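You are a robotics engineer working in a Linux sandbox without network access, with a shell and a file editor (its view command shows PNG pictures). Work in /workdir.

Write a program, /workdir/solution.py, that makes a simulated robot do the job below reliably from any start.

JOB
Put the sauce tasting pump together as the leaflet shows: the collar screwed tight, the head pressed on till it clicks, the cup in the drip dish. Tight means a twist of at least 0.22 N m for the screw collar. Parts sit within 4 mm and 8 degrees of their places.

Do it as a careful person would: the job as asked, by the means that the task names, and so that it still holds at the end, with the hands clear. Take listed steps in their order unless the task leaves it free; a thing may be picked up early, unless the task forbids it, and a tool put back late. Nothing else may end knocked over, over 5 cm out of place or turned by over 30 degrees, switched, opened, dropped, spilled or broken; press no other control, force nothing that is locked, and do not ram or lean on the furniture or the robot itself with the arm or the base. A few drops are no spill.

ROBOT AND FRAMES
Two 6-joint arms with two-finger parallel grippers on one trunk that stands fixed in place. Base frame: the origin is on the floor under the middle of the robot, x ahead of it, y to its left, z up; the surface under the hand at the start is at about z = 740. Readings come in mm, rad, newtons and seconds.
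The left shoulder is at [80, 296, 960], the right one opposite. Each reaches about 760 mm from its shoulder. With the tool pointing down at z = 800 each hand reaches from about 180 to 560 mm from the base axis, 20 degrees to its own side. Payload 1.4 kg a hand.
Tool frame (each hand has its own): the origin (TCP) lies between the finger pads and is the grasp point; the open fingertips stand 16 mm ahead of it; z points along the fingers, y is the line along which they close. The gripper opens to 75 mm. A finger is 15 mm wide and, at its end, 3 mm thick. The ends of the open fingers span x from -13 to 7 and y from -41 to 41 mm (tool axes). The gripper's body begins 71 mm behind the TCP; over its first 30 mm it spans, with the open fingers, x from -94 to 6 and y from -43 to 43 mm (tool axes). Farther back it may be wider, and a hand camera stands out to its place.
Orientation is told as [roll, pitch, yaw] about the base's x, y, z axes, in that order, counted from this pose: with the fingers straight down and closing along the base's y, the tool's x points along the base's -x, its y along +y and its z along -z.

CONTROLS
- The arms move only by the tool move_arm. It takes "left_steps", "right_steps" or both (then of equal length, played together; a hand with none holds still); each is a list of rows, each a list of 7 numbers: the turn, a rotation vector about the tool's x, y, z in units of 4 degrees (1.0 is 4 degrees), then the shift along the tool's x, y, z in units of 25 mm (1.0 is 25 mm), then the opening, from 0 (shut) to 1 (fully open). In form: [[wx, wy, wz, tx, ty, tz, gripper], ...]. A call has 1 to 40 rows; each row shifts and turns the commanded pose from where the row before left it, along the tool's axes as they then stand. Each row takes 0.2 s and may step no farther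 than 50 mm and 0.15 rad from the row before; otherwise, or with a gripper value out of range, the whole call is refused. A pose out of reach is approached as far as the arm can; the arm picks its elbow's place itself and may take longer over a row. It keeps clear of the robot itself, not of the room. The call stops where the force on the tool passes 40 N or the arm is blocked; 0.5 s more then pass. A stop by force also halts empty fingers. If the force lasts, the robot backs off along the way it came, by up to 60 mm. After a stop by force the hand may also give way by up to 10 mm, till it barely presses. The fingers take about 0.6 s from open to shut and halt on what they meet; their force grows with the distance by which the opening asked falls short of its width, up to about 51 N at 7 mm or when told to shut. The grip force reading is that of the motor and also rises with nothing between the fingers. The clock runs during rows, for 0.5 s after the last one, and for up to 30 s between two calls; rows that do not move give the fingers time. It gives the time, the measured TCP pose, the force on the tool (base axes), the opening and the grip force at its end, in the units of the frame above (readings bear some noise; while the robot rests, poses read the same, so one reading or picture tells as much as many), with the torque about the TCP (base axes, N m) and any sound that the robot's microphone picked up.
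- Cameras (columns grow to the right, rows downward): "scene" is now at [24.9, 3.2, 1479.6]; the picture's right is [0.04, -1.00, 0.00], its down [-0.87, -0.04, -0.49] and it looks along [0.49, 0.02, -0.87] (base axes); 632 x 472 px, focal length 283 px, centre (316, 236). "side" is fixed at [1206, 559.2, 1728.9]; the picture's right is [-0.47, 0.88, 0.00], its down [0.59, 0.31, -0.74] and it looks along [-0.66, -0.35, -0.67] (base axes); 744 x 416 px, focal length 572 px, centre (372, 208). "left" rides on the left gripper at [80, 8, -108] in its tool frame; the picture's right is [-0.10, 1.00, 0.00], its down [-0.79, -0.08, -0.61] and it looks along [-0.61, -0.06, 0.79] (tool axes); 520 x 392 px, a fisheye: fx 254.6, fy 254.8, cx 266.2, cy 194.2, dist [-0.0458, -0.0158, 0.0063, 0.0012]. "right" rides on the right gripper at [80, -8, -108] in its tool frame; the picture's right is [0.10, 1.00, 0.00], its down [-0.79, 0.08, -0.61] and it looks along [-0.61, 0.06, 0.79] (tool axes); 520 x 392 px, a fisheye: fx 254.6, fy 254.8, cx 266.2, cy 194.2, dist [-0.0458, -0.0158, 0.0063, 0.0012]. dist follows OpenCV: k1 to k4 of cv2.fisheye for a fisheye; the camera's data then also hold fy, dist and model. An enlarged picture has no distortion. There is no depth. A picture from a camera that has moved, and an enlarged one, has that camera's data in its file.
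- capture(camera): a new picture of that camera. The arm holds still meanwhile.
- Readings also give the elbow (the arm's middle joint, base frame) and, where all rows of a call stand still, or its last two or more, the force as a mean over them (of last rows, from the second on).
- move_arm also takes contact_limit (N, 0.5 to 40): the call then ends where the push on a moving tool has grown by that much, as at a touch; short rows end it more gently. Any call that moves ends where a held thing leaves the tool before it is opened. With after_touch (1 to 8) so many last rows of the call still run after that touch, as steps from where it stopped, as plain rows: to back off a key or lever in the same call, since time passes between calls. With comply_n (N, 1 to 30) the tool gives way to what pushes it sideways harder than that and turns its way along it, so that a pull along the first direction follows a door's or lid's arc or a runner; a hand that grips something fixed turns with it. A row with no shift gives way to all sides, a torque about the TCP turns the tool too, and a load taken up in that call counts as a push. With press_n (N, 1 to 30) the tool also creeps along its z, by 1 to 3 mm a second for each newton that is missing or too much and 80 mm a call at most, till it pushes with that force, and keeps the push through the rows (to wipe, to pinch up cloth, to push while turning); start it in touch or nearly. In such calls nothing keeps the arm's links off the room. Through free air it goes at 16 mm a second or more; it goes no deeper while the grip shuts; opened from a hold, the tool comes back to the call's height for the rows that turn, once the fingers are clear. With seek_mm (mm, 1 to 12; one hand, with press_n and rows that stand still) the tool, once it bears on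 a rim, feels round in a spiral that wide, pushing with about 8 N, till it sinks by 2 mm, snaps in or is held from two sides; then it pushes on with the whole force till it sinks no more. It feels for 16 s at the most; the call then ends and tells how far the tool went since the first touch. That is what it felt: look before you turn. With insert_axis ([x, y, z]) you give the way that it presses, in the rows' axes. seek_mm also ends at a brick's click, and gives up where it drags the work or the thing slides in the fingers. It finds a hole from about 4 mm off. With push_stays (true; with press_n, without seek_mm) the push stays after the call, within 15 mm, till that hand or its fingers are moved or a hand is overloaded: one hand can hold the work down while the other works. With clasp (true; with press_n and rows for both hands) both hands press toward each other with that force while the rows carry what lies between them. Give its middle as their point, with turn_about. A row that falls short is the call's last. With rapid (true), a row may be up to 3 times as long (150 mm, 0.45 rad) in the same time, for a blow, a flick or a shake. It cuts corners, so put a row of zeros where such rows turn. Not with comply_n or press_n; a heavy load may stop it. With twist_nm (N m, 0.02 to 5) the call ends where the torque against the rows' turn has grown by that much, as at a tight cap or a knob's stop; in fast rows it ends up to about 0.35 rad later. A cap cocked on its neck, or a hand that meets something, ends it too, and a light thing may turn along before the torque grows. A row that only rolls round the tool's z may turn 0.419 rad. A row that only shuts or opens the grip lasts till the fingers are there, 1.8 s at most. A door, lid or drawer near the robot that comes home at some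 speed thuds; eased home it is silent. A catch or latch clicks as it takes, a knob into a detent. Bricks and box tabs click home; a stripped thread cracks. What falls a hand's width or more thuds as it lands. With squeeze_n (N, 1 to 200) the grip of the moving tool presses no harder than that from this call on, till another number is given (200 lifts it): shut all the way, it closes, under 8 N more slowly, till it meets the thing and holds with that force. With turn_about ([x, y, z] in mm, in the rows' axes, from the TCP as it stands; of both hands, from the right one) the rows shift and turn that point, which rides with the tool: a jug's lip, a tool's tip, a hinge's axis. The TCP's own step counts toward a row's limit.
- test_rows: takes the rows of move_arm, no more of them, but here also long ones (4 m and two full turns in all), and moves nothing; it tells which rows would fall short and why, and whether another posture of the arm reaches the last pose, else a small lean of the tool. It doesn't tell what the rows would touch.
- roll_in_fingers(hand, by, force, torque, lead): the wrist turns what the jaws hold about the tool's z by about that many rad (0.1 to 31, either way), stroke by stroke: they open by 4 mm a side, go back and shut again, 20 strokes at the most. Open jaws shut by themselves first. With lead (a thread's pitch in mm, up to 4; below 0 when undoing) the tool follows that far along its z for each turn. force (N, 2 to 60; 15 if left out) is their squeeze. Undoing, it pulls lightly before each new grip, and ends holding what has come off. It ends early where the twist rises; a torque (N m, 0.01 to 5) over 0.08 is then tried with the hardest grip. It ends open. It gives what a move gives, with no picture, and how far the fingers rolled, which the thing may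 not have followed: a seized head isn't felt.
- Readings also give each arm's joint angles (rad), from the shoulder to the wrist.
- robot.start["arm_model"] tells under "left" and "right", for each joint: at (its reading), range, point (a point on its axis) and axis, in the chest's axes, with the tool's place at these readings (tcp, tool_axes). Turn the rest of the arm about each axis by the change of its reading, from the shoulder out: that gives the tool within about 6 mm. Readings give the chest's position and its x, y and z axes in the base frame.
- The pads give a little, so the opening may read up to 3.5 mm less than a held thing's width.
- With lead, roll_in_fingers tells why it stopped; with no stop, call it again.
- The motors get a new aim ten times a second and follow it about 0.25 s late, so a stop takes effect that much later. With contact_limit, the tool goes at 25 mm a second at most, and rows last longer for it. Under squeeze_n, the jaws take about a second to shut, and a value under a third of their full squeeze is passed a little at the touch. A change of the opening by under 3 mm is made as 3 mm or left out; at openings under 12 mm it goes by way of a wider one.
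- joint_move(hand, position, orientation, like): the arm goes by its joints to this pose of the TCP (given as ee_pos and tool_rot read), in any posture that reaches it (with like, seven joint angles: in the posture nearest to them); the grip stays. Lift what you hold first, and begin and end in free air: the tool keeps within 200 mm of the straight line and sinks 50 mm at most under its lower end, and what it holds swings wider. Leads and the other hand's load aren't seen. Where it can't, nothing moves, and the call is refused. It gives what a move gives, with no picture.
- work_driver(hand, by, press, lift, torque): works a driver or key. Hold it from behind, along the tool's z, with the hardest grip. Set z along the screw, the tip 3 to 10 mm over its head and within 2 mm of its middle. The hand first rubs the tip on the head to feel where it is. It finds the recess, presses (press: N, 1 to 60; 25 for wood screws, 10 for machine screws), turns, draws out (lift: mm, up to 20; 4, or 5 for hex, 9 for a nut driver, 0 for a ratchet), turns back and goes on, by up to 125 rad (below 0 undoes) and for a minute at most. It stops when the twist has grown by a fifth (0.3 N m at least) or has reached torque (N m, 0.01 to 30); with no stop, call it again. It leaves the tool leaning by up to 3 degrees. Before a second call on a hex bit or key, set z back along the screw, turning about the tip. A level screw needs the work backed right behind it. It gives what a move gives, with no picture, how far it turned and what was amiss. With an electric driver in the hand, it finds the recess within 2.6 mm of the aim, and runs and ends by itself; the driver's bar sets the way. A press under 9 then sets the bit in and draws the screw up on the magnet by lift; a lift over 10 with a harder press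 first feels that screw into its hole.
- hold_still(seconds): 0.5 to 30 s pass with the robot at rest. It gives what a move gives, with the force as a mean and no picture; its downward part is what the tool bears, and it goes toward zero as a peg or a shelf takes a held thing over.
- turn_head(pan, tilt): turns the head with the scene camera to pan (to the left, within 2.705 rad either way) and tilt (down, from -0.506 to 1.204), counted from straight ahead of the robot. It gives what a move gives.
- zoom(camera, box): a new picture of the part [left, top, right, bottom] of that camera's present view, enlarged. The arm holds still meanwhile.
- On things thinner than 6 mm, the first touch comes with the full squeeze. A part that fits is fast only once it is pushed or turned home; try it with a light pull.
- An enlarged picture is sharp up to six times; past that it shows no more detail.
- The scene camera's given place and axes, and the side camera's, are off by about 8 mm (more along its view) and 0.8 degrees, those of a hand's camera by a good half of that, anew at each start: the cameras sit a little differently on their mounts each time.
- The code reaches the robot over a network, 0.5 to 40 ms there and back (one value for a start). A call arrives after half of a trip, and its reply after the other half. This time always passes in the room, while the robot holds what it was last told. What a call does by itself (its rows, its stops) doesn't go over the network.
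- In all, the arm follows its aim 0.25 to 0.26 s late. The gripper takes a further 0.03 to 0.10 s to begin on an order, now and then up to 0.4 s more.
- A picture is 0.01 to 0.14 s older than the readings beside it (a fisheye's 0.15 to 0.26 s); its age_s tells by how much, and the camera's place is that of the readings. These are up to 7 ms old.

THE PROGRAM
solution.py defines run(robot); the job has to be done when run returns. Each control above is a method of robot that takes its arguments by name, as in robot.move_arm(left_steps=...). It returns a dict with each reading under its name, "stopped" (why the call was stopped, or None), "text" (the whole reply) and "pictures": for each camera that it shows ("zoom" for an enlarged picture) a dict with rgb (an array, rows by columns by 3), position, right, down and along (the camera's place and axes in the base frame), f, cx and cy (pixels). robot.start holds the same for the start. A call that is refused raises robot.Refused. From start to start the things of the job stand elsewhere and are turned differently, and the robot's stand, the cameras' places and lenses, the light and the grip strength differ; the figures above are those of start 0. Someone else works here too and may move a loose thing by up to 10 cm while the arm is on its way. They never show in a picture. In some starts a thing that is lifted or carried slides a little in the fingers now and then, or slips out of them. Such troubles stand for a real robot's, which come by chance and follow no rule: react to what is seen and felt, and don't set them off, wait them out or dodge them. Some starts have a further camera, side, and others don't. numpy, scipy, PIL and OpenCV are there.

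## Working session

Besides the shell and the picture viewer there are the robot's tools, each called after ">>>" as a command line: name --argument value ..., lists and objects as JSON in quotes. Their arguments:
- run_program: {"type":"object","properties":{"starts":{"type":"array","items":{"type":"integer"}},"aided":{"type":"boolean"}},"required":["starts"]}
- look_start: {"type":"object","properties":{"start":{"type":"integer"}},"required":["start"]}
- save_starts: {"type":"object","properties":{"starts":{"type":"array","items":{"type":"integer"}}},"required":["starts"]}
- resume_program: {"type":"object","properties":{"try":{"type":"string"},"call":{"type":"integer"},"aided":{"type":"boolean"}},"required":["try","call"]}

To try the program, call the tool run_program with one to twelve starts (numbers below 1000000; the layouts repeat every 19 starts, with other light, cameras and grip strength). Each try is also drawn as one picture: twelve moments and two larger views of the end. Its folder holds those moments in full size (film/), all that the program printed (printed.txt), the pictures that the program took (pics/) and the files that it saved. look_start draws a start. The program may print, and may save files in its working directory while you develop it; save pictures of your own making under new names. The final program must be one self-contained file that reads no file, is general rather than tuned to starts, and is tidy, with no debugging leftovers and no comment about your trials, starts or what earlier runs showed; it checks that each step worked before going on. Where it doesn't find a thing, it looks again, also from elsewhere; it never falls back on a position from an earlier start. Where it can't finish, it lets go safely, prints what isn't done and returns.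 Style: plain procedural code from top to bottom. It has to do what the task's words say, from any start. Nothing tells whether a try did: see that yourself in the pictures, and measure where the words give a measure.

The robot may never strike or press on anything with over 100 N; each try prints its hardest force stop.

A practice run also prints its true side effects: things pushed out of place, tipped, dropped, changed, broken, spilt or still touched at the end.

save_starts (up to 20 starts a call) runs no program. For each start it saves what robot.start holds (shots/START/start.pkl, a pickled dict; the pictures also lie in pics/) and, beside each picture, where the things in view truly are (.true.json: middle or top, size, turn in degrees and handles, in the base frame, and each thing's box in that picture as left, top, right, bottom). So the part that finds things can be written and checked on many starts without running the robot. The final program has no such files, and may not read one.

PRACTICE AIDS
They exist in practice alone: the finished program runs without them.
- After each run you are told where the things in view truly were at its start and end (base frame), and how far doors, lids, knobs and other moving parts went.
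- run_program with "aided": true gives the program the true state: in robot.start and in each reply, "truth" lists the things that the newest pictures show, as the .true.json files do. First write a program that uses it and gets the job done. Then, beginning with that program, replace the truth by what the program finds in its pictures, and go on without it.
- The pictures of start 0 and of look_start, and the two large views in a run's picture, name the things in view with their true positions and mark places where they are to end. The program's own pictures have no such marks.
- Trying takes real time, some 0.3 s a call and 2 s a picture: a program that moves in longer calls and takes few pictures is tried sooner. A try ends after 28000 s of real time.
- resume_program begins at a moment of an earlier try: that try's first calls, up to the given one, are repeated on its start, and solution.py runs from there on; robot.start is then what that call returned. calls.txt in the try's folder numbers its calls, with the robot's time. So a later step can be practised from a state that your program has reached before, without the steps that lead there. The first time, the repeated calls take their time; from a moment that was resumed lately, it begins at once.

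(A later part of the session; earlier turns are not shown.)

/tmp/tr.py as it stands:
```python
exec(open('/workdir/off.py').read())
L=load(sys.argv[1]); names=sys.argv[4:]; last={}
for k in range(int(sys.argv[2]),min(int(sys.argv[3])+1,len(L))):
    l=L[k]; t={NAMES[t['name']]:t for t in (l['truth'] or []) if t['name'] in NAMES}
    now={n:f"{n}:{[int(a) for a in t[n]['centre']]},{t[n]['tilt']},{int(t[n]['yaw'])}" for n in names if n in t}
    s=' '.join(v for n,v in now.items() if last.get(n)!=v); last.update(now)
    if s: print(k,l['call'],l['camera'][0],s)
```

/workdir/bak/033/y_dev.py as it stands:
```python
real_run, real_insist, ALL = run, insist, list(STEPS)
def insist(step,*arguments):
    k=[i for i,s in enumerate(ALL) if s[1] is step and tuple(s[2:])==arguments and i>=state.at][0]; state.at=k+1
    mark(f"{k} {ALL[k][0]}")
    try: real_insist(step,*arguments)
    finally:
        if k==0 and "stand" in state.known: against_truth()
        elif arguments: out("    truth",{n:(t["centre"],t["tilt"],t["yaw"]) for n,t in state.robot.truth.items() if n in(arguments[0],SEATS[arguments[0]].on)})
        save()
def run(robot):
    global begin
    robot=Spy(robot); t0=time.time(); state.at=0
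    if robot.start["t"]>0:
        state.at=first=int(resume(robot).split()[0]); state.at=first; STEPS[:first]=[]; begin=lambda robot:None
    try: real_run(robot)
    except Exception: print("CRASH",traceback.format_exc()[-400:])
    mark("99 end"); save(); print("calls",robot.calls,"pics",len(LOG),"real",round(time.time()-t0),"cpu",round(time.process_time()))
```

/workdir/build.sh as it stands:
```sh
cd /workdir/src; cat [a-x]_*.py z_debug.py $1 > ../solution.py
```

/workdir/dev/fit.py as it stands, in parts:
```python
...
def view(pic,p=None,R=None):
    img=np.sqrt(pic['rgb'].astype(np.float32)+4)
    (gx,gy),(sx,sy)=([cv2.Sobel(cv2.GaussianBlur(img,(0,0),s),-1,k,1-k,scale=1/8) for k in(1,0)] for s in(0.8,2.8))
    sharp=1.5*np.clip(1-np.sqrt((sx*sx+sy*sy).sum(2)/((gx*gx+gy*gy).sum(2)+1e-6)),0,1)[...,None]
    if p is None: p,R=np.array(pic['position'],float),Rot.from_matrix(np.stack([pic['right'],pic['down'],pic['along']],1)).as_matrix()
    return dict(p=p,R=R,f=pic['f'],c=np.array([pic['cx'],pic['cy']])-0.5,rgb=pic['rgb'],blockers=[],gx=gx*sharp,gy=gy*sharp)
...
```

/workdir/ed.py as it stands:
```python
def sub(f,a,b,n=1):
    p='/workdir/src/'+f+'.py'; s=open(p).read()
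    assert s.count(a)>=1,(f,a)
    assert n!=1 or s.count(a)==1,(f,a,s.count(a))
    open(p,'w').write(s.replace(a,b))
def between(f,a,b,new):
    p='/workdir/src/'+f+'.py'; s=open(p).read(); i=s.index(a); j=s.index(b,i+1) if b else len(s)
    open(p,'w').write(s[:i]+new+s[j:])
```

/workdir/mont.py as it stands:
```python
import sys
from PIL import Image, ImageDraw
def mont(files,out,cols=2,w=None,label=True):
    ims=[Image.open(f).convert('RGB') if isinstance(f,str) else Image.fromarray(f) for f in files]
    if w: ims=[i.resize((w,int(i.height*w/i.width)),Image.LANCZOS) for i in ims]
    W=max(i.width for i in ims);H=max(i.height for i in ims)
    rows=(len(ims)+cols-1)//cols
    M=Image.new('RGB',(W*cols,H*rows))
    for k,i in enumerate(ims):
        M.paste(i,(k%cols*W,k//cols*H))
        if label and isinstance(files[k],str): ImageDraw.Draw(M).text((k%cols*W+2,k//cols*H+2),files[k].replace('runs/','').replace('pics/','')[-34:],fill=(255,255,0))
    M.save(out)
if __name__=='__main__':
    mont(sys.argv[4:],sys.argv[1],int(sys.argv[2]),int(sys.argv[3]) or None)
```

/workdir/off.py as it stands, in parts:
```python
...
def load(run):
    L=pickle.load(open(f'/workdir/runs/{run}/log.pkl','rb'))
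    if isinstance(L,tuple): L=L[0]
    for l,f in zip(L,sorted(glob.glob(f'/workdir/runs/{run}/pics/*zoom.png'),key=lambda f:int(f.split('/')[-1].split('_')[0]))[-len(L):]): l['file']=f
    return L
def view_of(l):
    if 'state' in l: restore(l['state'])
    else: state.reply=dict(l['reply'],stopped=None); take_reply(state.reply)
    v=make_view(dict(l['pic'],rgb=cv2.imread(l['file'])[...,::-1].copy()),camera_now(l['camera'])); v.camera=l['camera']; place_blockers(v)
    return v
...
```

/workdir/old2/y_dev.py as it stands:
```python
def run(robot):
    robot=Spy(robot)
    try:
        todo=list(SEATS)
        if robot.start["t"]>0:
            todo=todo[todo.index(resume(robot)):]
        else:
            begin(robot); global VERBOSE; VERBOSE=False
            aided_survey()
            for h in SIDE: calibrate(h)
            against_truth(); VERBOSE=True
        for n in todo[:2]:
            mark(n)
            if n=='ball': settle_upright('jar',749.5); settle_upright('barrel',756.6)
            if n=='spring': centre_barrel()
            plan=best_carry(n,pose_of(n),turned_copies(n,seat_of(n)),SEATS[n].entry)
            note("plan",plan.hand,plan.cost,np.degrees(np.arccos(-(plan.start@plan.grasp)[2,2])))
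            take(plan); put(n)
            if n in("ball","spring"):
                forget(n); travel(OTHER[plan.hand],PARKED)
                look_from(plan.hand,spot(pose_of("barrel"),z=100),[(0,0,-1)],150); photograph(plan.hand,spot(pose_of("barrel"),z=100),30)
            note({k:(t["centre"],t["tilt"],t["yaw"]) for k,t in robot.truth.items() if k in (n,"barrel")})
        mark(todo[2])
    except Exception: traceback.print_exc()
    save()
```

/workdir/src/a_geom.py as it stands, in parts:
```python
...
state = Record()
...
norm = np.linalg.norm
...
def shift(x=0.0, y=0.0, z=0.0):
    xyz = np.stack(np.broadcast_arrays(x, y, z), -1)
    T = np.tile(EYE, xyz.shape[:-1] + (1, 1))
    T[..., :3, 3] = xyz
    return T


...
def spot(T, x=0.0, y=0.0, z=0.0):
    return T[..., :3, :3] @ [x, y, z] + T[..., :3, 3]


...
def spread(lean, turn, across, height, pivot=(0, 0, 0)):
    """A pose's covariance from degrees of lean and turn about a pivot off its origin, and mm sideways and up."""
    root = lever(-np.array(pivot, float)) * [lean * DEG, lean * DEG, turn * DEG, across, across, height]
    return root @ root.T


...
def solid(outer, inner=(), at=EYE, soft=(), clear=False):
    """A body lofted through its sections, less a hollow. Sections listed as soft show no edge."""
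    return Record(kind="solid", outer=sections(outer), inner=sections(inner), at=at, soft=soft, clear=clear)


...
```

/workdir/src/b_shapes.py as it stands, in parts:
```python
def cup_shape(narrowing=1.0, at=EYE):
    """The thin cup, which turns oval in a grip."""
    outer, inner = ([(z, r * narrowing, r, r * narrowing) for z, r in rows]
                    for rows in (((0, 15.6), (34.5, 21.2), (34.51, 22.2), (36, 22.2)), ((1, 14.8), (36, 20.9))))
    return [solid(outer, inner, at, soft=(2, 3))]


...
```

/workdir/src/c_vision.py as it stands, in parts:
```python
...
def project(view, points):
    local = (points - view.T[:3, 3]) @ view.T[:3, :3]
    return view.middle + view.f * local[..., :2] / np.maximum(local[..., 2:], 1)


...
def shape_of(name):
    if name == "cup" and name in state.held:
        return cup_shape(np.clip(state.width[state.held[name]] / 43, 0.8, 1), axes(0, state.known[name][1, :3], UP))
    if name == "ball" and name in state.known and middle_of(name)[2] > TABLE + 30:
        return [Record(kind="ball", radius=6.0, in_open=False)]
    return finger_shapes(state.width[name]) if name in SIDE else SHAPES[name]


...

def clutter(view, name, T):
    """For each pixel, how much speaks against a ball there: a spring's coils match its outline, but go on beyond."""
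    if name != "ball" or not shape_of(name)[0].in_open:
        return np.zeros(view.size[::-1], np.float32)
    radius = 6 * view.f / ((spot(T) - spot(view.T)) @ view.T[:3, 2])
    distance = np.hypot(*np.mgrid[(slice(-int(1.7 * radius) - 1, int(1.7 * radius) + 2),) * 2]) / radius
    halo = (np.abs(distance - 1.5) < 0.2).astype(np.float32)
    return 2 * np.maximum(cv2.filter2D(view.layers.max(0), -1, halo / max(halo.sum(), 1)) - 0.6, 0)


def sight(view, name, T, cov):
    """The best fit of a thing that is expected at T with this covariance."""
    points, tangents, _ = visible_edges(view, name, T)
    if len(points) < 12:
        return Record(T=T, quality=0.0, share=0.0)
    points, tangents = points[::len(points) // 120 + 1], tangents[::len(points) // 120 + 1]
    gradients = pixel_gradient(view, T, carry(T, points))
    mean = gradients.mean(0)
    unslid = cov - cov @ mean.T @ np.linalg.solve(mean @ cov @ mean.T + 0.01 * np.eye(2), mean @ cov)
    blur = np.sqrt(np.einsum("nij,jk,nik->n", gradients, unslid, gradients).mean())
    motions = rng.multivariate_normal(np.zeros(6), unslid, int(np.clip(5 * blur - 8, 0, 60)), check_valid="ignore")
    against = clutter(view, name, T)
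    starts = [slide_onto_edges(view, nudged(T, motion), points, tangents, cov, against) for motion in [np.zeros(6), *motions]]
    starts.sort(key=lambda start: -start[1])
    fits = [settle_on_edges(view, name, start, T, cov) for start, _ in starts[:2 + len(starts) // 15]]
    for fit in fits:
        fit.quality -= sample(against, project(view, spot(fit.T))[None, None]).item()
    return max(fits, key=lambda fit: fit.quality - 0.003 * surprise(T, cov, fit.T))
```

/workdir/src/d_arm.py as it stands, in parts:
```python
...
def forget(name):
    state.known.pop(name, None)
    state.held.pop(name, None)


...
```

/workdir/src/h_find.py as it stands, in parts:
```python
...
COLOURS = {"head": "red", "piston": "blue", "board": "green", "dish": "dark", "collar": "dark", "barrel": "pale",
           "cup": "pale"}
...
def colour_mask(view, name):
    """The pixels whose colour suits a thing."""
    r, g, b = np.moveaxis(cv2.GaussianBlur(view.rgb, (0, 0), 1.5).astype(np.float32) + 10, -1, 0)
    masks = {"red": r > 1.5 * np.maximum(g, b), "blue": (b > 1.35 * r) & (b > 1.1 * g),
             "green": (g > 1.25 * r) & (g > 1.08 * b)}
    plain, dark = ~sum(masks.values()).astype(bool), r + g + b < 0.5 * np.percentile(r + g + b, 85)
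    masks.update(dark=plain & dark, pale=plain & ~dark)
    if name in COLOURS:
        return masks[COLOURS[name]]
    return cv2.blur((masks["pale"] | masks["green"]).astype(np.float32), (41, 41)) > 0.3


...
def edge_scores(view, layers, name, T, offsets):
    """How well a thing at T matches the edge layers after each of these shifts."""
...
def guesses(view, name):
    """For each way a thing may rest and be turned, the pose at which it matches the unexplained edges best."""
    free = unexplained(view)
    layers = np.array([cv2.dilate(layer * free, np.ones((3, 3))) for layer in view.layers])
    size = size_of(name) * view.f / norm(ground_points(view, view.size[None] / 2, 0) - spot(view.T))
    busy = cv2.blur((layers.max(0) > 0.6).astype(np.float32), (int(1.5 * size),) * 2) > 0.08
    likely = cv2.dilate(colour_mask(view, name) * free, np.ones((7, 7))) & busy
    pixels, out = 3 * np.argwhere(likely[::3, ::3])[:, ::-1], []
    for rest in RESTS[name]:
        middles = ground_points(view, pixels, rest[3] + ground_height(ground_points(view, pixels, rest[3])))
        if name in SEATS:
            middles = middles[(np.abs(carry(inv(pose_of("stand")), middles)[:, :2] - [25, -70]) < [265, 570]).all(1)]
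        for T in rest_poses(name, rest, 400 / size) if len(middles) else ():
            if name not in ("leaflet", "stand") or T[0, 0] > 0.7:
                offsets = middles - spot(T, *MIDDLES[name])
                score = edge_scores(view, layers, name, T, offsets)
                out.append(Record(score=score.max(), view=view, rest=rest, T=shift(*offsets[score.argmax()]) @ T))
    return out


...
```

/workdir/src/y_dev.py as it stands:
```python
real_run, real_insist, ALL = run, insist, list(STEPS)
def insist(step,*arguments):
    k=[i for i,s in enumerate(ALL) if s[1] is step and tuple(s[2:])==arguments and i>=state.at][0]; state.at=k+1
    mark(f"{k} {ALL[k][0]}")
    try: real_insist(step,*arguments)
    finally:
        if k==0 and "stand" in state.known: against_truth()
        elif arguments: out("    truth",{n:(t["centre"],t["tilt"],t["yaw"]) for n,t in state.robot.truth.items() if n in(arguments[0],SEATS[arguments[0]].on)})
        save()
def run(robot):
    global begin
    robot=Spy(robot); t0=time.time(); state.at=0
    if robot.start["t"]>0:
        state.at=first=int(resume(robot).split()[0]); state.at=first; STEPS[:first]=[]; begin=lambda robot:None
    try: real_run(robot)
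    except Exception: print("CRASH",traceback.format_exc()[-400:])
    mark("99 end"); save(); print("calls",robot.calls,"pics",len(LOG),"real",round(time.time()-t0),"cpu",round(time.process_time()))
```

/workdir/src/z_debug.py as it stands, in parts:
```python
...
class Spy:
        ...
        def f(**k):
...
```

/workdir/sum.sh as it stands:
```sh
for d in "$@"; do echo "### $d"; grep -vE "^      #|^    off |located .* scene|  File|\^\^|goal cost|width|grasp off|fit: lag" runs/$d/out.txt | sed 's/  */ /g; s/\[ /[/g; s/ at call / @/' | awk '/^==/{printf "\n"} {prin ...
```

```bash
cd /workdir; python - <<E
from ed import *
sub('b_shapes','return [solid(outer, inner, at, soft=(2, 3))]','return [solid(outer, inner, at, soft=(2, 3, -2))]')
E
ls runs | tail -30; cat off.py; cat /tmp/show.py; grep -n "ball" runs/033_start58/out.txt | head -80
```

```text
028_start7
028_start8
028_start9
029_start4
030_start4
031_start39
031_start40
031_start41
031_start43
031_start44
031_start45
032_start43
033_start58
033_start59
033_start60
033_start62
033_start63
033_start64
034_start63
034_start64
034_start65
034_start66
035_start63
035_start64
035_start65
035_start66
036_start64
036_start65
036_start66
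036_start67
import glob,sys,json
for f in sorted(glob.glob('/workdir/src/[a-x]_*.py'))+['/workdir/src/z_debug.py']: exec(compile(open(f).read(),f,'exec'))
sys.path.insert(0,'/workdir')
from mont import mont
def blank():
    state.known={h:ERROR_MEANS.copy() for h in SIDE}; state.held={}; state.doubt=np.zeros((148,148)); state.grip={h:1. for h in SIDE}; state.width={h:75. for h in SIDE}; state.joints={h:PARKED.copy() for h in SIDE}; state.aim={}; state.finder={}; state.fitted=[]; state.failed=[]; state.clicked=False; state.rest={}; state.mistaken=[]; state.tries=0; state.squeezing={h:False for h in SIDE}
def layout(k):
    blank(); t=json.load(open('/workdir/truth19.json'))[str(k)]
    for n,x in t.items():
        if n in NAMES: state.known[NAMES[n]]=truth_pose(x)
    if 'stand' not in state.known: state.known['stand']=shift(*{1:(391,-50),16:(541,0)}[k],740)
    if 'leaflet' not in state.known: state.known['leaflet']=state.known['stand']@shift(75,230)
def load(run):
    L=pickle.load(open(f'/workdir/runs/{run}/log.pkl','rb'))
    if isinstance(L,tuple): L=L[0]
    for l,f in zip(L,sorted(glob.glob(f'/workdir/runs/{run}/pics/*zoom.png'),key=lambda f:int(f.split('/')[-1].split('_')[0]))[-len(L):]): l['file']=f
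    return L
def view_of(l):
    if 'state' in l: restore(l['state'])
    else: state.reply=dict(l['reply'],stopped=None); take_reply(state.reply)
    v=make_view(dict(l['pic'],rgb=cv2.imread(l['file'])[...,::-1].copy()),camera_now(l['camera'])); v.camera=l['camera']; place_blockers(v)
    return v
def truths(L):
    return {NAMES[t['name']]:t for l in L for t in (l['truth'] or []) if t['name'] in NAMES}
def grid(ims,n,w=640,out='/workdir/m.png'):
    ims=[cv2.resize(i,(w,int(w*i.shape[0]/i.shape[1])),interpolation=cv2.INTER_AREA if w<i.shape[1] else cv2.INTER_CUBIC) for i in ims]; h=max(i.shape[0] for i in ims)
    ims=[np.pad(i,((0,h-i.shape[0]),(0,0),(0,0))) for i in ims]
    while len(ims)%n: ims.append(0*ims[0])
    cv2.imwrite(out,np.vstack([np.hstack(ims[i:i+n]) for i in range(0,len(ims),n)])[...,::-1])
def crop(v,items,p,r,S=3):
    im=draw(v,items,S,0.7); u=project(v,p)*S; h=int(r*v.f/norm(p-spot(v.T))*S)
    im=np.pad(im,((h,h),(h,h),(0,0))); u=np.clip(u.astype(int)+h,h,np.array(im.shape[1::-1])-h)
    return im[u[1]-h:u[1]+h,u[0]-h:u[0]+h].copy()
def old_views(run):
    L=load(run); blank(); p=L[0]['pic']; assume('scene',axes(p['position'],p['right'],p['along']),spread(.6,.6,6,8))
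    return L,[view_of(l) for l in L[:11]]
def topmap(c,r=170,S=1.5,extra=()):
    im=np.full((int(2*r*S),int(2*r*S),3),255,np.uint8)
    px=lambda p:np.stack([(c[1]+r-p[...,1])*S,(c[0]+r-p[...,0])*S],-1).astype(np.int32)
    for T,half,corner in obstacles():
        P=carry(T,np.vstack([ring(z,*half[:2],corner,0,0)[::4] for z in(-half[2],half[2])]))
        cv2.polylines(im,[cv2.convexHull(px(P))],True,(int(min(255,(P[:,2].max()-740)*3)),0,0),1)
    for b in extra: cv2.circle(im,tuple(px(b[:3]).tolist()),int(b[3]*S),(0,160,0),1)
    return im
exec(open('/workdir/off.py').read())
L=load(sys.argv[1]); ims=[]
for k in map(int,sys.argv[4:]):
    v=view_of(L[k]); im=draw(v,[(n,F) for n,T,F,q in L[k].get('fits',[])] if sys.argv[3]!='raw' else [],1,0.7)
    cv2.putText(im,str(k),(4,22),0,0.8,(255,255,0),2); ims.append(im)
n=int(sys.argv[2]); grid(ims,n,min(640,1600//n))
24:    located ball 0.75 scene [235.71  77.7  754.  ] [0. 0. 1.]
25:      #22 s ball q0.60 sh1.00 s1 d[-0.  -0.  -0.1][-3.3 -0.5 -1.8]
40:   off truth: {'jar': [8.0, -5.0, 0.0], 'barrel': [6.0, -1.0, 2.0], 'ball': [6.0, -0.0, -0.0], 'spring': [6.0, -2.0, 0.0], 'piston': [8.0, -2.0, 0.0], 'dish': [5.0, -4.0, -0.0], 'cup': [7.0, -6.0, 0.0], 'collar': [8.0, -5.0, 1.0], 'head': [8.0, -1.0, 0.0], 'board': [7.0, -1.0, 0.0], 'stand': [7.0, -2.0, -0.0]}
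44:      #38 s ball q0.81 sh1.00 s0 d[ 0.  -0.   0.1][ 0.5  0.3 -0.2]
93:      #57 s ball q0.75 sh1.00 s0 d[ 0.  -0.   0.1][ 0.   0.1 -0. ]
153:== 3 the ball in the barrel at call 360 t 365
154:      #80 s ball q0.06 sh1.00 s0 d[0. 0. 0.][ 0.3 -0.  -0. ]
155:      #81 s ball q0.04 sh1.00 s0 d[0.  0.  0.1][ 0.7 -0.1  0. ]
156:    gone ball
163:    TROUBLE the ball is nowhere to be seen
170:    located ball 0.7 left [372.55  63.21 754.  ] [0. 0. 1.]
171:      #130 l ball q0.36 sh0.71 s0 d[ 0. -0. -0.][-1.   1.3  0.1]
172:    TROUBLE the ball is nowhere to be seen
179:    located ball 0.74 left [372.15  64.59 754.  ] [0. 0. 1.]
180:      #157 l ball q0.52 sh0.64 s0 d[ 0. -0. -0.][-2.3 -0.   0.1]
185:      #159 r ball q0.30 sh0.80 s0 d[ 0.1 -0.   0.1][1.9 2.5 0.4]
186:    located ball 0.68 right [373.76  66.94 754.  ] [0. 0. 1.]
187:      #161 r ball q0.24 sh0.83 s0 d[ 0.   0.  -0.1][-2.  -0.2  0.4]
188:    TROUBLE the ball is not where it was
195:    TROUBLE the ball is nowhere to be seen
202:    located ball 0.62 left [261.13 201.05 754.  ] [0. 0. 1.]
203:      #202 l ball q0.50 sh0.70 s0 d[ 0.  -0.   0.1][-0.5  0.3 -0. ]
206:      #204 r ball q0.23 sh0.49 s8 d[ 0.4 -0.1 -0.1][ 7.5 12.6  2.5]
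207:    TROUBLE the ball is not where it was
214:    TROUBLE the ball is nowhere to be seen
221:    located ball 0.73 left [371.91  61.04 754.  ] [0. 0. 1.]
222:      #244 l ball q0.36 sh0.71 s0 d[ 0.1 -0.  -0.1][-0.6  2.  -0.2]
223:    located ball 0.66 left [370.99  64.78 754.  ] [0. 0. 1.]
224:      #257 l ball q0.55 sh0.59 s0 d[-0. -0. -0.][-1.8  0.6  0.1]
229:      #259 r ball q0.30 sh0.74 s0 d[ 0. -0.  0.][ 2.8 -0.3  0.1]
230:    located ball 0.56 right [374.48  62.19 754.  ] [0. 0. 1.]
231:      #261 r ball q0.21 sh0.76 s1 d[-0.  -0.  -0.1][-2.3  2.5  0.8]
232:    TROUBLE the ball is not where it was
239:    located ball 0.73 left [371.42  65.46 754.  ] [0. 0. 1.]
240:      #286 l ball q0.53 sh0.65 s0 d[ 0. -0. -0.][-0.9 -0.5 -0.1]
246:      #288 l ball q0.32 sh0.69 s0 d[-0.  -0.  -0.2][ 0.3 -2.1  0.2]
247:    TROUBLE the ball is not where it was
254:    located ball 0.51 left [259.21 199.87 754.  ] [0. 0. 1.]
255:      #304 l ball q0.49 sh0.82 s0 d[ 0.  -0.   0.1][ 1.5  0.7 -0.5]
258:      #306 l ball q0.42 sh0.28 s5 d[0.  0.  0.1][7.3 8.9 0.6]
259:      #307 l ball q0.57 sh0.30 s0 d[-0.  -0.   0.1][ 0.5  0.9 -0. ]
260:      #308 l ball q0.57 sh0.30 s0 d[-0. -0. -0.][0.4 0.  0. ]
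262:      #309 l ball q0.44 sh0.27 s0 d[-0.  -0.1  0. ][0.6 0.1 0.2]
265:      #310 l ball q0.43 sh0.67 s0 d[-0.2 -0.  -0.1][-0.3 -0.9  0.3]
267:      #311 l ball q0.49 sh0.67 s0 d[ 0.  0. -0.][-0.2  0.2 -0. ]
269:      #312 l ball q0.48 sh0.68 s0 d[0.1 0.1 0. ][-0.2  0.  -0.3]
271:      #313 l ball q0.48 sh0.67 s0 d[0.2 0.2 0.1][-0.5  0.6  0.3]
273:      #314 l ball q0.46 sh0.67 s0 d[-0.2 -0.2 -0.1][-0.   0.1 -0.9]
275:      #315 l ball q0.45 sh0.67 s0 d[0.3 0.3 0. ][-0.   0.  -0.1]
277:      #316 l ball q0.45 sh0.67 s0 d[ 0.3  0.3 -0.1][ 0.  -0.1 -0.1]
279:      #317 l ball q0.45 sh0.68 s0 d[ 0.3  0.3 -0. ][-0.4  0.5  0.3]
280:      #318 l ball q0.15 sh1.00 s0 d[-0.  0. -0.][ 0.1  1.1 -0.4]
287:    located ball 0.58 scene [358.88 320.42 746.  ] [0. 0. 1.]
288:      #329 s ball q0.61 sh1.00 s0 d[ 0.  -0.   0.1][-0.3 -1.5 -0.3]
292:      #331 l ball q0.11 sh1.00 s17 d[-0.1 -0.  -0.6][ -1.4 -15.6   1.4]
293:    located ball 0.62 left [352.68 311.25 746.  ] [0. 0. 1.]
294:      #333 l ball q0.19 sh1.00 s7 d[0. 0. 0.][ 3.6 -7.3  3.3]
295:    TROUBLE the ball is not where it was
302:    located ball 0.58 scene [284.22 339.49 746.  ] [0. 0. 1.]
303:      #344 s ball q0.50 sh1.00 s0 d[-0.  -0.  -0.1][-0.6 -0.5 -0.1]
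306:      #346 l ball q0.25 sh1.00 s2 d[0.1 0.1 0.4][-5.4  3.2  0. ]
307:    TROUBLE the ball is not where it was
314:    located ball 0.57 scene [284.24 339.46 746.  ] [0. 0. 1.]
315:      #358 s ball q0.51 sh1.00 s0 d[-0.  -0.  -0.1][-0.4 -0.7 -0.1]
318:      #360 l ball q0.21 sh1.00 s2 d[-0.   0.   0.1][-2.1 -4.5  0.2]
319:    located ball 0.57 left [281.3  332.28 746.  ] [0. 0. 1.]
320:      #362 l ball q0.19 sh1.00 s0 d[ 0. -0.  0.][-2.   1.6 -0.1]
321:    TROUBLE the ball is not where it was
322:    truth {'barrel': ([443.0, -103.0, 813.0], 0, 81.0), 'ball': ([2980.0, 1902.0, 6.0], 79, -46.0)}
340:<run_path>.Trouble: the ball is not where it was
```

```bash
cd /workdir; sed -n 85,160p runs/033_start58/out.txt | cut -c1-170; python - <<E
import json
t=json.load(open('truth19.json'))
for k in ['1']:
    for n,x in t[k].items(): print(n,x['centre'],x['tilt'],x['yaw'],x['size'])
for k in t:
    if 'valve ball' in t[k]: print(k,t[k]['valve ball']['centre'],t[k].get('drying board',{}).get('centre'),t[k].get('drying board',{}).get('yaw'))
E
ls shots | head -30
```

```text
      #54 l stand q0.74 sh0.60 s1 d[-0.3  0.3  0.1][-0.6 -0.6 -1.1]
      #54 l jar q0.52 sh0.64 s0 d[0.  0.  0.4][-0.  -0.1  0.1]
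      #55 r stand q0.73 sh0.66 s1 d[0.2 0.3 0. ][-1.3 -0.5 -0.6]
      #55 r jar q0.55 sh0.81 s0 d[ 0.2  0.2 -0. ][ 0.4 -0.  -0.6]
    in seat [-0.39 -0.51 90.33  0.8  -0.22  0.03]
    truth {'jar': ([441.0, -100.0, 802.0], 0, -180.0), 'stand': ([408.0, -100.0, 760.0], 0, -90.0)}
== 2 the barrel in the jar at call 188 t 214
      #57 s barrel q0.88 sh1.00 s0 d[0. 0. 0.][-0.4 -0.2  0.8]
      #57 s ball q0.75 sh1.00 s0 d[ 0.  -0.   0.1][ 0.   0.1 -0. ]
      #57 s spring q0.57 sh1.00 s0 d[0. 0. 0.][ 0.8 -0.1  0.1]
      #57 s piston q0.92 sh1.00 s0 d[-0.1 -0.1  0. ][ 0.   0.  -0.1]
      #57 s collar q0.89 sh1.00 s0 d[-0.  -0.   0.1][-0.1  0.1  0.1]
      #57 s head q0.86 sh1.00 s0 d[ 0. -0.  0.][-0.2 -0.2  0.2]
      #57 s dish q0.85 sh1.00 s0 d[-0.   0.1  0. ][-0.   0.1  0.3]
      #57 s cup q0.72 sh1.00 s0 d[-0.  0. -0.][0.3 0.  0.2]
    plan left True 0.5 27 6.52
      #58 l board q0.68 sh0.96 s1 d[ 0.2  0.2 -0.5][-0.7  0.2  2.1]
      #59 l barrel q0.89 sh1.00 s0 d[ 1.  -0.6  0.2][ 0.9  0.5 -0. ]
      #60 l barrel q0.89 sh1.00 s0 d[ 0.6 -0.5  0.2][ 0.1 -0.8  0.6]
      #61 l barrel q0.87 sh0.99 s0 d[ 0.2 -0.2 -0.1][ 0.1 -0.2  0.2]
    take: missing 0.49 lag [ 1.26 -1.01 -1.04]
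      #62 l barrel q0.87 sh0.98 s0 d[-0.5  0.5 -0.2][ 0.3 -0.1  0.3]
    width 26.0 force 26.6
    grasp off [0.55 0.13 0.08 0.62 0.41 0.34]
   !! 224 move_arm None ['heard: thud']
      #63 l barrel q0.89 sh0.97 s0 d[ 0.3  0.3 -0. ][-0.   0.2  0.2]
    goal cost 0.16
      #64 l barrel q0.66 sh0.98 s0 d[-0.2  0.1  0. ][0. 0. 0.]
      #65 l jar q0.00 sh0.00 s0 d[0. 0. 0.][0. 0. 0.]
      #65 l jar q0.00 sh0.00 s0 d[0. 0. 0.][0. 0. 0.]
      #65 l barrel q0.64 sh0.94 s0 d[ 0.1  0.3 -0. ][-0.2  0.1 -0.1]
      #66 r jar q0.58 sh0.89 s2 d[0.1 0.1 0.1][-0.6  1.7 -2.2]
      #66 r barrel q0.64 sh0.44 s3 d[-0.5 -1.1 -0.1][ 3.5 -0.3 -0.7]
    off [ 0.48  0.7   0.01 -3.28  1.77 -0.1 ]
      #67 l jar q0.00 sh0.00 s0 d[0. 0. 0.][0. 0. 0.]
      #67 l jar q0.00 sh0.00 s0 d[0. 0. 0.][0. 0. 0.]
      #67 l barrel q0.62 sh0.94 s0 d[0.3 0.8 0. ][-0.9  0.3 -0.1]
      #68 r jar q0.56 sh0.87 s1 d[ 0.1 -0.   0.1][ 0.2  0.8 -0.5]
      #68 r barrel q0.68 sh0.46 s1 d[-0.4 -1.  -0.1][-0.2 -0.8 -0.6]
    off [ 0.03  0.09  0.62  0.72  1.32 -0.41]
      #69 l jar q0.00 sh0.00 s0 d[0. 0. 0.][0. 0. 0.]
      #69 l jar q0.00 sh0.00 s0 d[0. 0. 0.][0. 0. 0.]
      #69 l barrel q0.65 sh0.95 s0 d[ 0.3  0.7 -0. ][-0.3  0.1 -0. ]
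      #70 r jar q0.54 sh0.87 s0 d[0.1 0.  0.1][ 0.2  0.4 -0.3]
      #70 r barrel q0.61 sh0.47 s1 d[-0.4 -0.7 -0. ][ 0.5 -0.8  0.2]
    off [ 0.12 -0.19 -0.01 -0.01  0.94 -0.35]
      #71 l jar q0.96 sh0.11 s0 d[0.1 0.1 0.1][ 0.5  1.3 -0.1]
      #71 l barrel q0.66 sh0.95 s0 d[ 0.2  0.5 -0. ][-0.5  0.2 -0.1]
      #72 r jar q0.55 sh0.88 s0 d[0.1 0.  0.1][ 0.   0.1 -0.2]
      #72 r barrel q0.62 sh0.48 s1 d[-0.2 -0.6 -0.1][ 0.9 -0.4 -0.1]
    off [-0.54 -0.46  0.21  1.57 -1.01  4.05]
      #73 l jar q0.98 sh0.06 s0 d[0. 0. 0.][ 0.   0.3 -0.1]
      #73 l barrel q0.66 sh0.96 s0 d[0.2 0.7 0. ][-0.7  0.3 -0.1]
      #74 r jar q0.56 sh0.87 s0 d[ 0.1 -0.1  0. ][-0.   0.4 -0. ]
      #74 r barrel q0.67 sh0.47 s1 d[-0.4 -0.9 -0. ][0.4 0.  0.3]
    off [ 0.35  0.02 -0.12 -0.49 -0.81  0.26]
    fit: lag [ 0.42  4.04 -9.39]
      #75 l jar q0.53 sh0.64 s1 d[-0.2 -0.  -0.6][ 0.4 -1.   0.4]
      #75 l barrel q0.81 sh0.18 s0 d[ 0.2  1.  -0. ][-0.7  0.1 -0.3]
      #76 r jar q0.39 sh0.64 s0 d[ 0.1 -0.   0.1][ 0.1 -0.  -0. ]
      #76 r barrel q0.72 sh0.41 s1 d[ 0.2 -1.2  0.3][ 1.3 -0.5  0.4]
    fit: off [-0.33 -0.68  0.72  2.35 -1.98  0.5 ]
      #77 l jar q0.49 sh0.65 s3 d[-0.9  0.1 -0.2][-1.  -2.9 -0.1]
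      #77 l barrel q0.90 sh0.66 s0 d[ 0.3  1.2 -0. ][-1.6  0.8 -0.2]
      #78 r jar q0.43 sh0.63 s1 d[-0.1 -0.2 -0.2][ 0.2 -1.4 -0.4]
      #78 r barrel q0.83 sh0.66 s1 d[ 0.1 -0.3 -0. ][ 0.6 -1.4 -0.8]
    in seat [ 0.15 -0.27 75.93 -1.36 -1.08 -0.8 ]
    truth {'jar': ([441.0, -100.0, 802.0], 0, -180.0), 'barrel': ([442.0, -101.0, 813.0], 0, 75.0)}
== 3 the ball in the barrel at call 360 t 365
      #80 s ball q0.06 sh1.00 s0 d[0. 0. 0.][ 0.3 -0.  -0. ]
      #81 s ball q0.04 sh1.00 s0 d[0.  0.  0.1][ 0.7 -0.1  0. ]
    gone ball
      #81 s spring q0.58 sh1.00 s0 d[ 0.  0. -0.][ 0.1 -0.   0. ]
      #81 s piston q0.93 sh1.00 s0 d[-0.  -0.1  0. ][ 0.  -0.  -0.1]
      #81 s collar q0.89 sh1.00 s0 d[-0. -0. -0.][-0.1  0.   0.1]
      #81 s head q0.86 sh1.00 s0 d[ 0. -0.  0.][-0.1 -0.   0.2]
square pump jar [462.0, -265.0, 792.0] 0 147.0 [56.0, 56.0, 105.0]
pump barrel [315.0, 197.0, 761.0] 81 48.0 [41.0, 41.0, 112.0]
valve ball [229.0, 81.0, 754.0] 0 -109.0 [12.0, 12.0, 12.0]
pump spring [449.0, 135.0, 758.0] 0 19.0 [18.0, 18.0, 36.0]
pump piston [468.0, 27.0, 773.0] 0 -121.0 [20.0, 20.0, 67.0]
drip dish [309.0, -334.0, 748.0] 0 -25.0 [60.0, 52.0, 16.0]
tasting cup [542.0, -381.0, 758.0] 0 57.0 [45.0, 43.0, 36.0]
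screw collar [570.0, -296.0, 754.0] 0 153.0 [52.0, 52.0, 29.0]
pump head [439.0, 338.0, 756.0] 0 -174.0 [38.0, 95.0, 32.0]
drying board [311.0, 136.0, 767.0] 0 -87.0 [230.0, 170.0, 54.0]
0 [296.0, 395.0, 746.0] [420.0, 295.0, 767.0] -90.0
1 [229.0, 81.0, 754.0] [311.0, 136.0, 767.0] -87.0
2 [249.0, 118.0, 746.0] [250.0, 277.0, 767.0] -98.0
3 [226.0, 472.0, 746.0] [320.0, 345.0, 767.0] -90.0
4 [312.0, 212.0, 754.0] [385.0, 123.0, 767.0] -91.0
5 [364.0, 215.0, 754.0] [356.0, 143.0, 767.0] -91.0
6 [237.0, 65.0, 746.0] [370.0, 195.0, 767.0] -90.0
7 [240.0, 76.0, 746.0] [389.0, 269.0, 767.0] -82.0
8 [229.0, 246.0, 746.0] [384.0, 243.0, 767.0] -104.0
9 [349.0, 190.0, 746.0] [407.0, 325.0, 767.0] -81.0
10 [354.0, 329.0, 746.0] [320.0, 195.0, 767.0] -90.0
11 [574.0, -24.0, 746.0] [415.0, 224.0, 767.0] -91.0
12 [427.0, 17.0, 746.0] [370.0, 145.0, 767.0] -90.0
13 [199.0, 128.0, 746.0] [331.0, 221.0, 767.0] -84.0
14 [301.0, -103.0, 746.0] [425.0, 244.0, 767.0] -92.0
15 [272.0, 319.0, 754.0] [330.0, 259.0, 767.0] -88.0
16 [443.0, 394.0, 754.0] [496.0, 288.0, 767.0] -83.0
0
1
10
11
12
13
14
15
16
17
18
2
3
4
5
6
7
8
9
```

```bash
cd /workdir; ls -d runs/*start39 runs/*start20 runs/*start1; sh sum.sh 031_start39 | cut -c1-900; python /tmp/tr.py 033_start58 55 82 ball barrel board; grep -nE "^2(1[5-9]|2[0-9])" runs/033_start58/calls.txt | cut -c1-220
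```

```text
runs/011_start20
runs/028_start1
runs/031_start39
### 031_start39

== 0 the look round @0 t 0 | off truth: {'jar': [-2.0, -13.0, 0.0], 'barrel': [-2.0, -8.0, 3.0], 'ball': [-2.0, -6.0, 1.0], 'spring': [-1.0, -9.0, 0.0], 'piston': [-0.0, -10.0, 1.0], 'dish': [-5.0,  |
== 1 the jar in the stand @75 t 104 | plan right True 0.07 56 32.99 | take: missing 0.19 lag [0.06 -0.31 -1.94] | fit: off [0.33 0.17 0.3 0.08 0.54 3.24] | in seat [0.14 -0.22 90.47 -0.71 0.3 2.5 ] | truth {'jar': ([440.0, -100.0, 802.0], 0, -180.0), 'stand': ([408.0, -100.0, 760.0], 0, -90.0)} |
== 2 the barrel in the jar @165 t 186 | plan left True 0.53 27 3.79 | take: missing -0.75 lag [-1.46 -0.2 -1.39] | fit: off [0.3 0.06 0.39 0.03 1.43 0.36] | in seat [0.23 -0.19 75.44 1.01 0.51 -0.26] | truth {'jar': ([440.0, -100.0, 802.0], 0, -180.0), 'barrel': ([440.0, -99.0, 813.0], 0, 73.0)} |
== 3 the ball in the barrel @288 t 295 | plan right True 0.43 12 0.73 | take: missing 0.46 lag [1.86 0.16 -5.7 ] | TROUBLE the fingers missed the ball | gone ball | TROUBLE no hand can get at the ball | TROUBLE no hand can get at the ball | TROUBLE no hand can get at the ball | TROUBLE no hand can get at the ball | TROUBLE no hand can get at the ball | TROUBLE no hand can get at the ball | TROUBLE no hand can get at the ball | TROUBLE no hand can get at the ball | truth {'barrel': ([440.0, -99.0, 813.0], 0, 73.0), 'ball': ([226.0, 77.0, 746.0], 116, -76.0)} | FAILED Traceback (most recent call last): | insist(step, *arguments) | try: real_insist(step,*arguments) | return step(*arguments) | fetch(name) | plan, direct = plan_carry(name) | raise Trouble(f"no hand can get at the {name}") |<run_path>.Trouble: no hand can get at the ball | |
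== 99 end @433 t 380 |
55 188 r ball:[229, 81, 754],0,-109 barrel:[315, 197, 761],81,48 board:[311, 136, 767],0,-87
63 226 l ball:[1827, 1163, 6],156,-13 barrel:[312, 197, 824],81,48
64 230 l ball:[2962, 1891, 6],77,-91 barrel:[444, -101, 927],0,75
65 243 l ball:[2980, 1902, 6],79,-46 barrel:[443, -104, 927],1,75
67 257 l barrel:[439, -104, 919],0,75
69 268 l barrel:[440, -103, 916],0,75
71 282 l barrel:[440, -100, 911],1,75
73 296 l barrel:[441, -100, 915],0,75
75 348 l barrel:[443, -102, 813],1,75
77 357 l barrel:[442, -101, 813],0,75
215:215 242.7 s move_arm
216:216 243.5 s move_arm
217:217 244.2 s move_arm
218:218 245.0 s move_arm
219:219 245.8 s move_arm
220:220 246.6 s move_arm
221:221 247.6 s hold_still
222:222 247.7 s zoom
223:223 249.8 s move_arm
224:224 252.1 s move_arm
225:225 253.1 s hold_still
226:226 253.2 s zoom
227:227 256.5 s move_arm
228:228 258.2 s move_arm
229:229 259.3 s hold_still
```

```bash
cd /workdir; python /tmp/show.py 033_start58 3 raw 57 58 59 61 62 63
```

```text
(no output)
```

View /workdir/m.png

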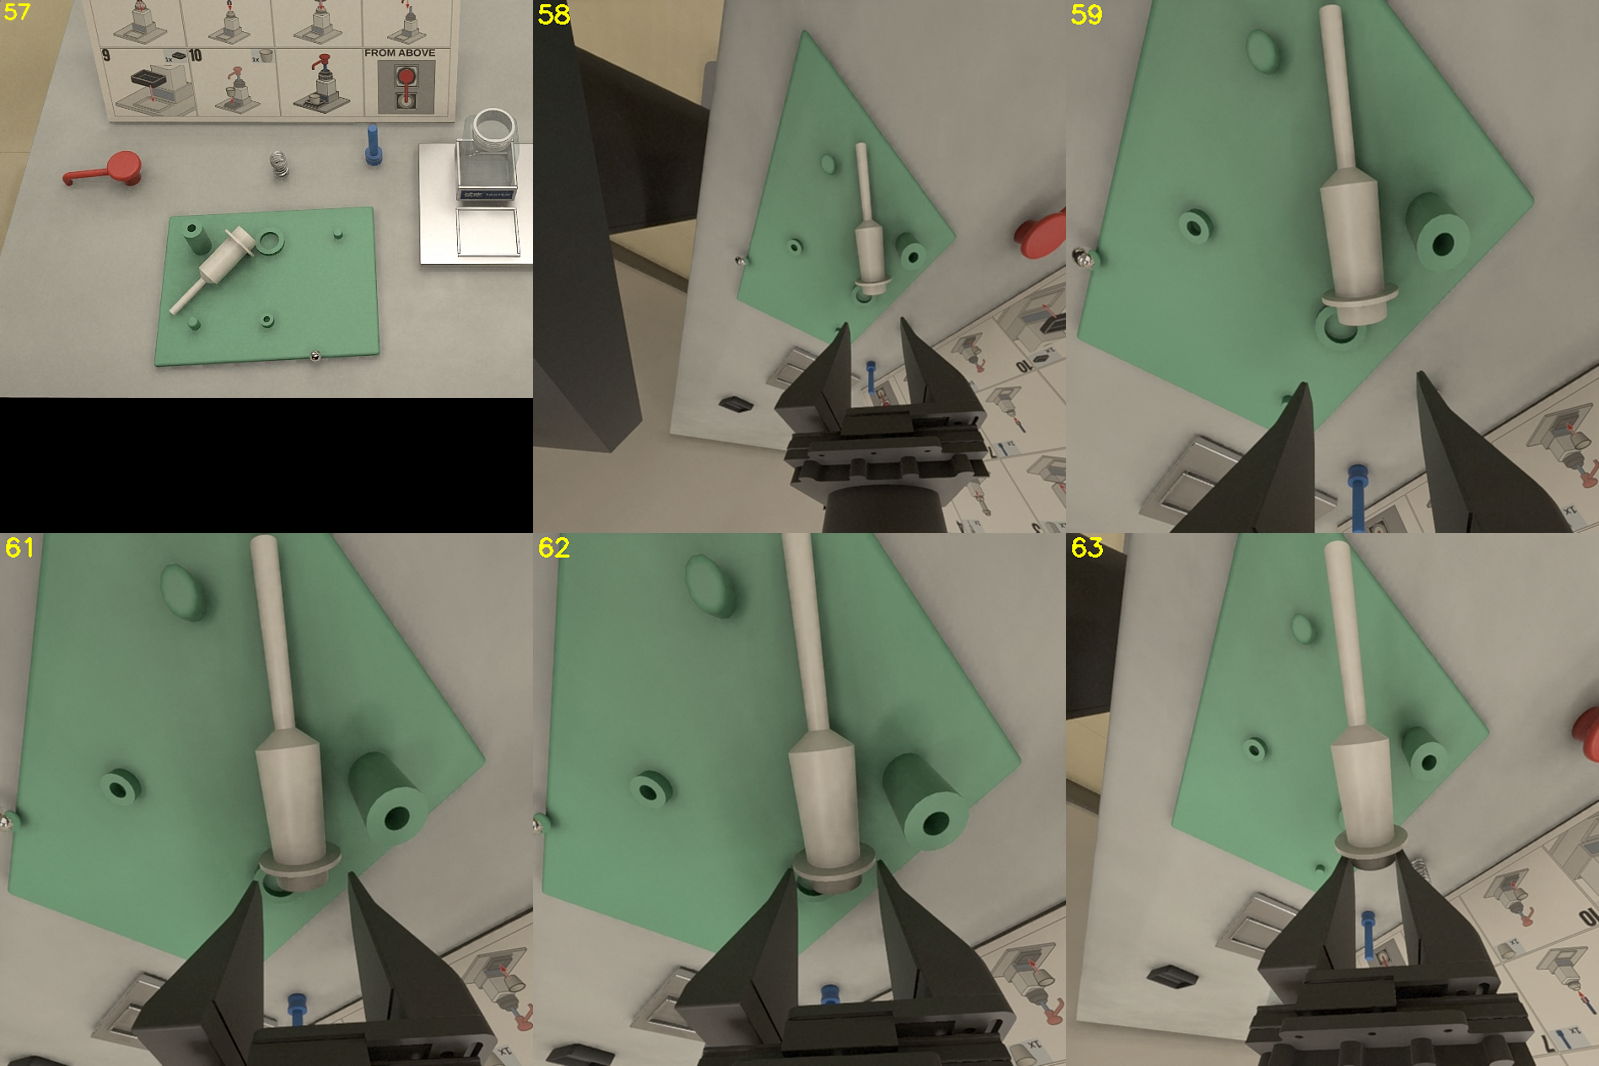

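```bash
cd /workdir; cat > /tmp/gb.py <<'E'
exec(open('/workdir/off.py').read())
def green(v,F):
    r,g,b=np.moveaxis(v.rgb.astype(np.float32)+10,-1,0); m=(g>1.25*r)&(g>1.08*b)
    u=project(v,spot(F)); R=6*v.f/((spot(F)-spot(v.T))@v.T[:3,2])
    yy,xx=np.mgrid[:m.shape[0],:m.shape[1]]; d=np.hypot(xx-u[0],yy-u[1])<0.7*R
    gr=v.rgb.astype(float).mean(2)
    return (m[d].mean(), gr[d].std()/gr[d].mean()) if d.any() else (-1,-1)
for run in sys.argv[1:]:
    L=load(run); out_=[]
    for k,l in enumerate(L):
        for n,T,F,q in l.get('fits',[]):
            if n=='ball' and q>0.3 and spot(F)[2]<775:
                v=view_of(l); out_.append(f"{k}{l['camera'][0]} q{q:.2f} g{green(v,F)[0]:.2f} c{green(v,F)[1]:.2f}")
    print(run,' | '.join(out_[:26]))
E
python /tmp/gb.py 033_start58 033_start62 031_start43 033_start59 033_start63
```

```text
033_start58 22s q0.60 g0.00 c0.90 | 38s q0.81 g0.00 c0.98 | 57s q0.75 g0.00 c1.01 | 130l q0.36 g1.00 c0.02 | 157l q0.52 g1.00 c0.02 | 159r q0.30 g1.00 c0.08 | 202l q0.50 g1.00 c0.08 | 244l q0.36 g1.00 c0.02 | 257l q0.55 g1.00 c0.02 | 286l q0.53 g1.00 c0.02 | 288l q0.32 g1.00 c0.20 | 304l q0.49 g1.00 c0.09 | 306l q0.42 g1.00 c0.19 | 307l q0.57 g1.00 c0.09 | 308l q0.57 g1.00 c0.08 | 309l q0.44 g1.00 c0.10 | 317l q0.45 g1.00 c0.28 | 329s q0.61 g1.00 c0.17 | 344s q0.50 g0.99 c0.59 | 358s q0.51 g1.00 c0.57
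033_start62 21s q0.66 g0.16 c0.59 | 37s q0.58 g0.28 c0.62 | 67s q0.58 g0.21 c0.64 | 88s q0.55 g0.22 c0.58 | 90r q0.55 g0.21 c0.51 | 91r q0.48 g0.26 c0.58 | 92r q0.55 g0.32 c0.75 | 93r q0.48 g0.33 c0.79
031_start43 22s q0.57 g0.10 c0.50 | 38s q0.41 g0.18 c0.53 | 39s q0.55 g0.10 c0.51 | 55s q0.48 g0.03 c0.43 | 58s q0.47 g0.02 c0.43 | 62s q0.47 g0.08 c0.44 | 66s q0.38 g0.14 c0.43 | 67s q0.51 g0.16 c0.48 | 70s q0.46 g0.05 c0.44 | 71s q0.51 g0.16 c0.48 | 73s q0.47 g0.08 c0.43 | 76s q0.42 g0.12 c0.41 | 77s q0.53 g0.17 c0.47 | 79s q0.43 g0.10 c0.42 | 80s q0.48 g0.16 c0.48 | 82s q0.46 g0.08 c0.43 | 83s q0.49 g0.17 c0.47
033_start59 22s q0.62 g0.00 c0.78 | 38s q0.68 g0.00 c0.79 | 44s q0.68 g0.00 c0.80 | 67s q0.67 g0.00 c0.80 | 77s q0.68 g0.00 c0.79 | 84s q0.68 g0.00 c0.78 | 116s q0.68 g0.03 c0.80 | 118l q0.58 g0.03 c0.68 | 119l q0.64 g0.02 c0.74 | 120l q0.75 g0.02 c0.93 | 121l q0.70 g0.03 c0.91
033_start63 22s q0.58 g0.00 c0.62 | 38s q0.70 g0.00 c0.60 | 57s q0.57 g0.00 c0.60 | 58r q0.60 g0.00 c0.60 | 67s q0.65 g0.00 c0.56 | 86s q0.62 g0.00 c0.56 | 88r q0.62 g0.00 c0.68 | 89r q0.62 g0.00 c0.71 | 90r q0.62 g0.00 c0.83 | 91r q0.52 g0.00 c0.80
```

```bash
cd /workdir; python - <<'E'
from ed import *
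between('c_vision','def clutter(view, name, T):','def sight(','''def colour_masks(view):
    r, g, b = np.moveaxis(cv2.GaussianBlur(view.rgb, (0, 0), 1.5).astype(np.float32) + 10, -1, 0)
    masks = {"red": r > 1.5 * np.maximum(g, b), "blue": (b > 1.35 * r) & (b > 1.1 * g),
             "green": (g > 1.25 * r) & (g > 1.08 * b)}
    plain, dark = ~sum(masks.values()).astype(bool), r + g + b < 0.5 * np.percentile(r + g + b, 85)
    return {**masks, "dark": plain & dark, "pale": plain & ~dark}


def clutter(view, name, T):
    """For each pixel, how much speaks against a ball there: a spring's coils go on beyond it, and pegs are green."""
    if name != "ball" or not shape_of(name)[0].in_open:
        return np.zeros(view.size[::-1], np.float32)
    radius = 6 * view.f / ((spot(T) - spot(view.T)) @ view.T[:3, 2])
    distance = np.hypot(*np.mgrid[(slice(-int(1.7 * radius) - 1, int(1.7 * radius) + 2),) * 2]) / radius
    edges, green = (cv2.filter2D(image.astype(np.float32), -1, area / max(area.sum(), 1)) for image, area in
                    ((view.layers.max(0), np.abs(distance - 1.5) < 0.2), (colour_masks(view)["green"], distance < 0.7)))
    return 2 * np.maximum(edges - 0.6, 0) + 2 * np.maximum(green - 0.8, 0)


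''')
between('h_find','''    r, g, b = np.moveaxis(cv2.GaussianBlur(view.rgb''','    if name in COLOURS:','''    masks = colour_masks(view)
''')
sub('h_find','''                score = edge_scores(view, layers, name, T, offsets)
''','''                u, v = project(view, middles).astype(int).clip(0, view.size - 1).T
                score = edge_scores(view, layers, name, T, offsets) - clutter(view, name, shift(*middles.mean(0)))[v, u]
''')
E
cat ed.py; grep -n -A8 "^def colour_mask(" src/h_find.py
cat > /tmp/gb2.py <<'E'
exec(open('/workdir/off.py').read())
for run in sys.argv[1:]:
    L=load(run); out_=[]
    for k,l in enumerate(L):
        for n,T,F,q in l.get('fits',[]):
            if n=='ball' and q>0.3 and spot(F)[2]<775 and len(out_)<14:
                v=view_of(l); state.known['ball']=F; f=sight(v,'ball',F,spread(.3,.3,1,1)); forget('ball'); g=guesses(v,'ball') if l['camera']=='scene' else []
                out_.append(f"{k}{l['camera'][0]} q{q:.2f}>{f.quality:.2f}"+(f" g{norm(spot(g[0].T)-spot(F)):.0f}" if g else ''))
    print(run,' | '.join(out_[:26]))
E
python /tmp/gb2.py 033_start58 033_start62 031_start43 033_start59
```

```text
def sub(f,a,b,n=1):
    p='/workdir/src/'+f+'.py'; s=open(p).read()
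    assert s.count(a)>=1,(f,a)
    assert n!=1 or s.count(a)==1,(f,a,s.count(a))
    open(p,'w').write(s.replace(a,b))
def between(f,a,b,new):
    p='/workdir/src/'+f+'.py'; s=open(p).read(); i=s.index(a); j=s.index(b,i+1) if b else len(s)
    open(p,'w').write(s[:i]+new+s[j:])
27:def colour_mask(view, name):
28-    """The pixels whose colour suits a thing."""
29-    masks = colour_masks(view)
30-    if name in COLOURS:
31-        return masks[COLOURS[name]]
32-    return cv2.blur((masks["pale"] | masks["green"]).astype(np.float32), (41, 41)) > 0.3
33-
34-
35-def unexplained(view):
033_start58 22s q0.60>0.61 g6 | 38s q0.81>0.81 g4 | 57s q0.75>0.75 g4 | 130l q0.36>-0.04 | 157l q0.52>0.11 | 159r q0.30>-0.11 | 202l q0.50>0.09 | 244l q0.36>-0.04 | 257l q0.55>0.15 | 286l q0.53>0.13 | 288l q0.32>-0.09 | 304l q0.49>0.09 | 306l q0.42>0.06 | 307l q0.57>0.18
033_start62 21s q0.66>0.67 g1 | 37s q0.58>0.59 g1 | 67s q0.58>0.58 g1 | 88s q0.55>0.55 g2 | 90r q0.55>0.62 | 91r q0.48>0.52 | 92r q0.55>0.55 | 93r q0.48>0.49
031_start43 22s q0.57>0.63 g1 | 38s q0.41>0.44 g1 | 39s q0.55>0.60 g1 | 55s q0.48>0.57 g2 | 58s q0.47>0.54 g2 | 62s q0.47>0.51 g2 | 66s q0.38>0.45 g2 | 67s q0.51>0.64 g1 | 70s q0.46>0.51 g2 | 71s q0.51>0.64 g1 | 73s q0.47>0.46 g2 | 76s q0.42>0.46 g2 | 77s q0.53>0.62 g1 | 79s q0.43>0.45 g2
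033_start59 22s q0.62>0.62 g1 | 38s q0.68>0.68 g2 | 44s q0.68>0.68 g2 | 67s q0.67>0.67 g2 | 77s q0.68>0.68 g2 | 84s q0.68>0.68 g2 | 116s q0.68>0.68 g1 | 118l q0.58>0.57 | 119l q0.64>0.65 | 120l q0.75>0.75 | 121l q0.70>0.71
```

```bash
cd /workdir; sh build.sh y_dev.py; python -c "import ast;ast.parse(open('solution.py').read())"; mkdir -p bak/037; cp src/*.py bak/037/; df -h /workdir | tail -1; du -sh runs; nproc
```

```text
/dev/vda        252G  6.3G   75G   8% /
4.2G	runs
2
```

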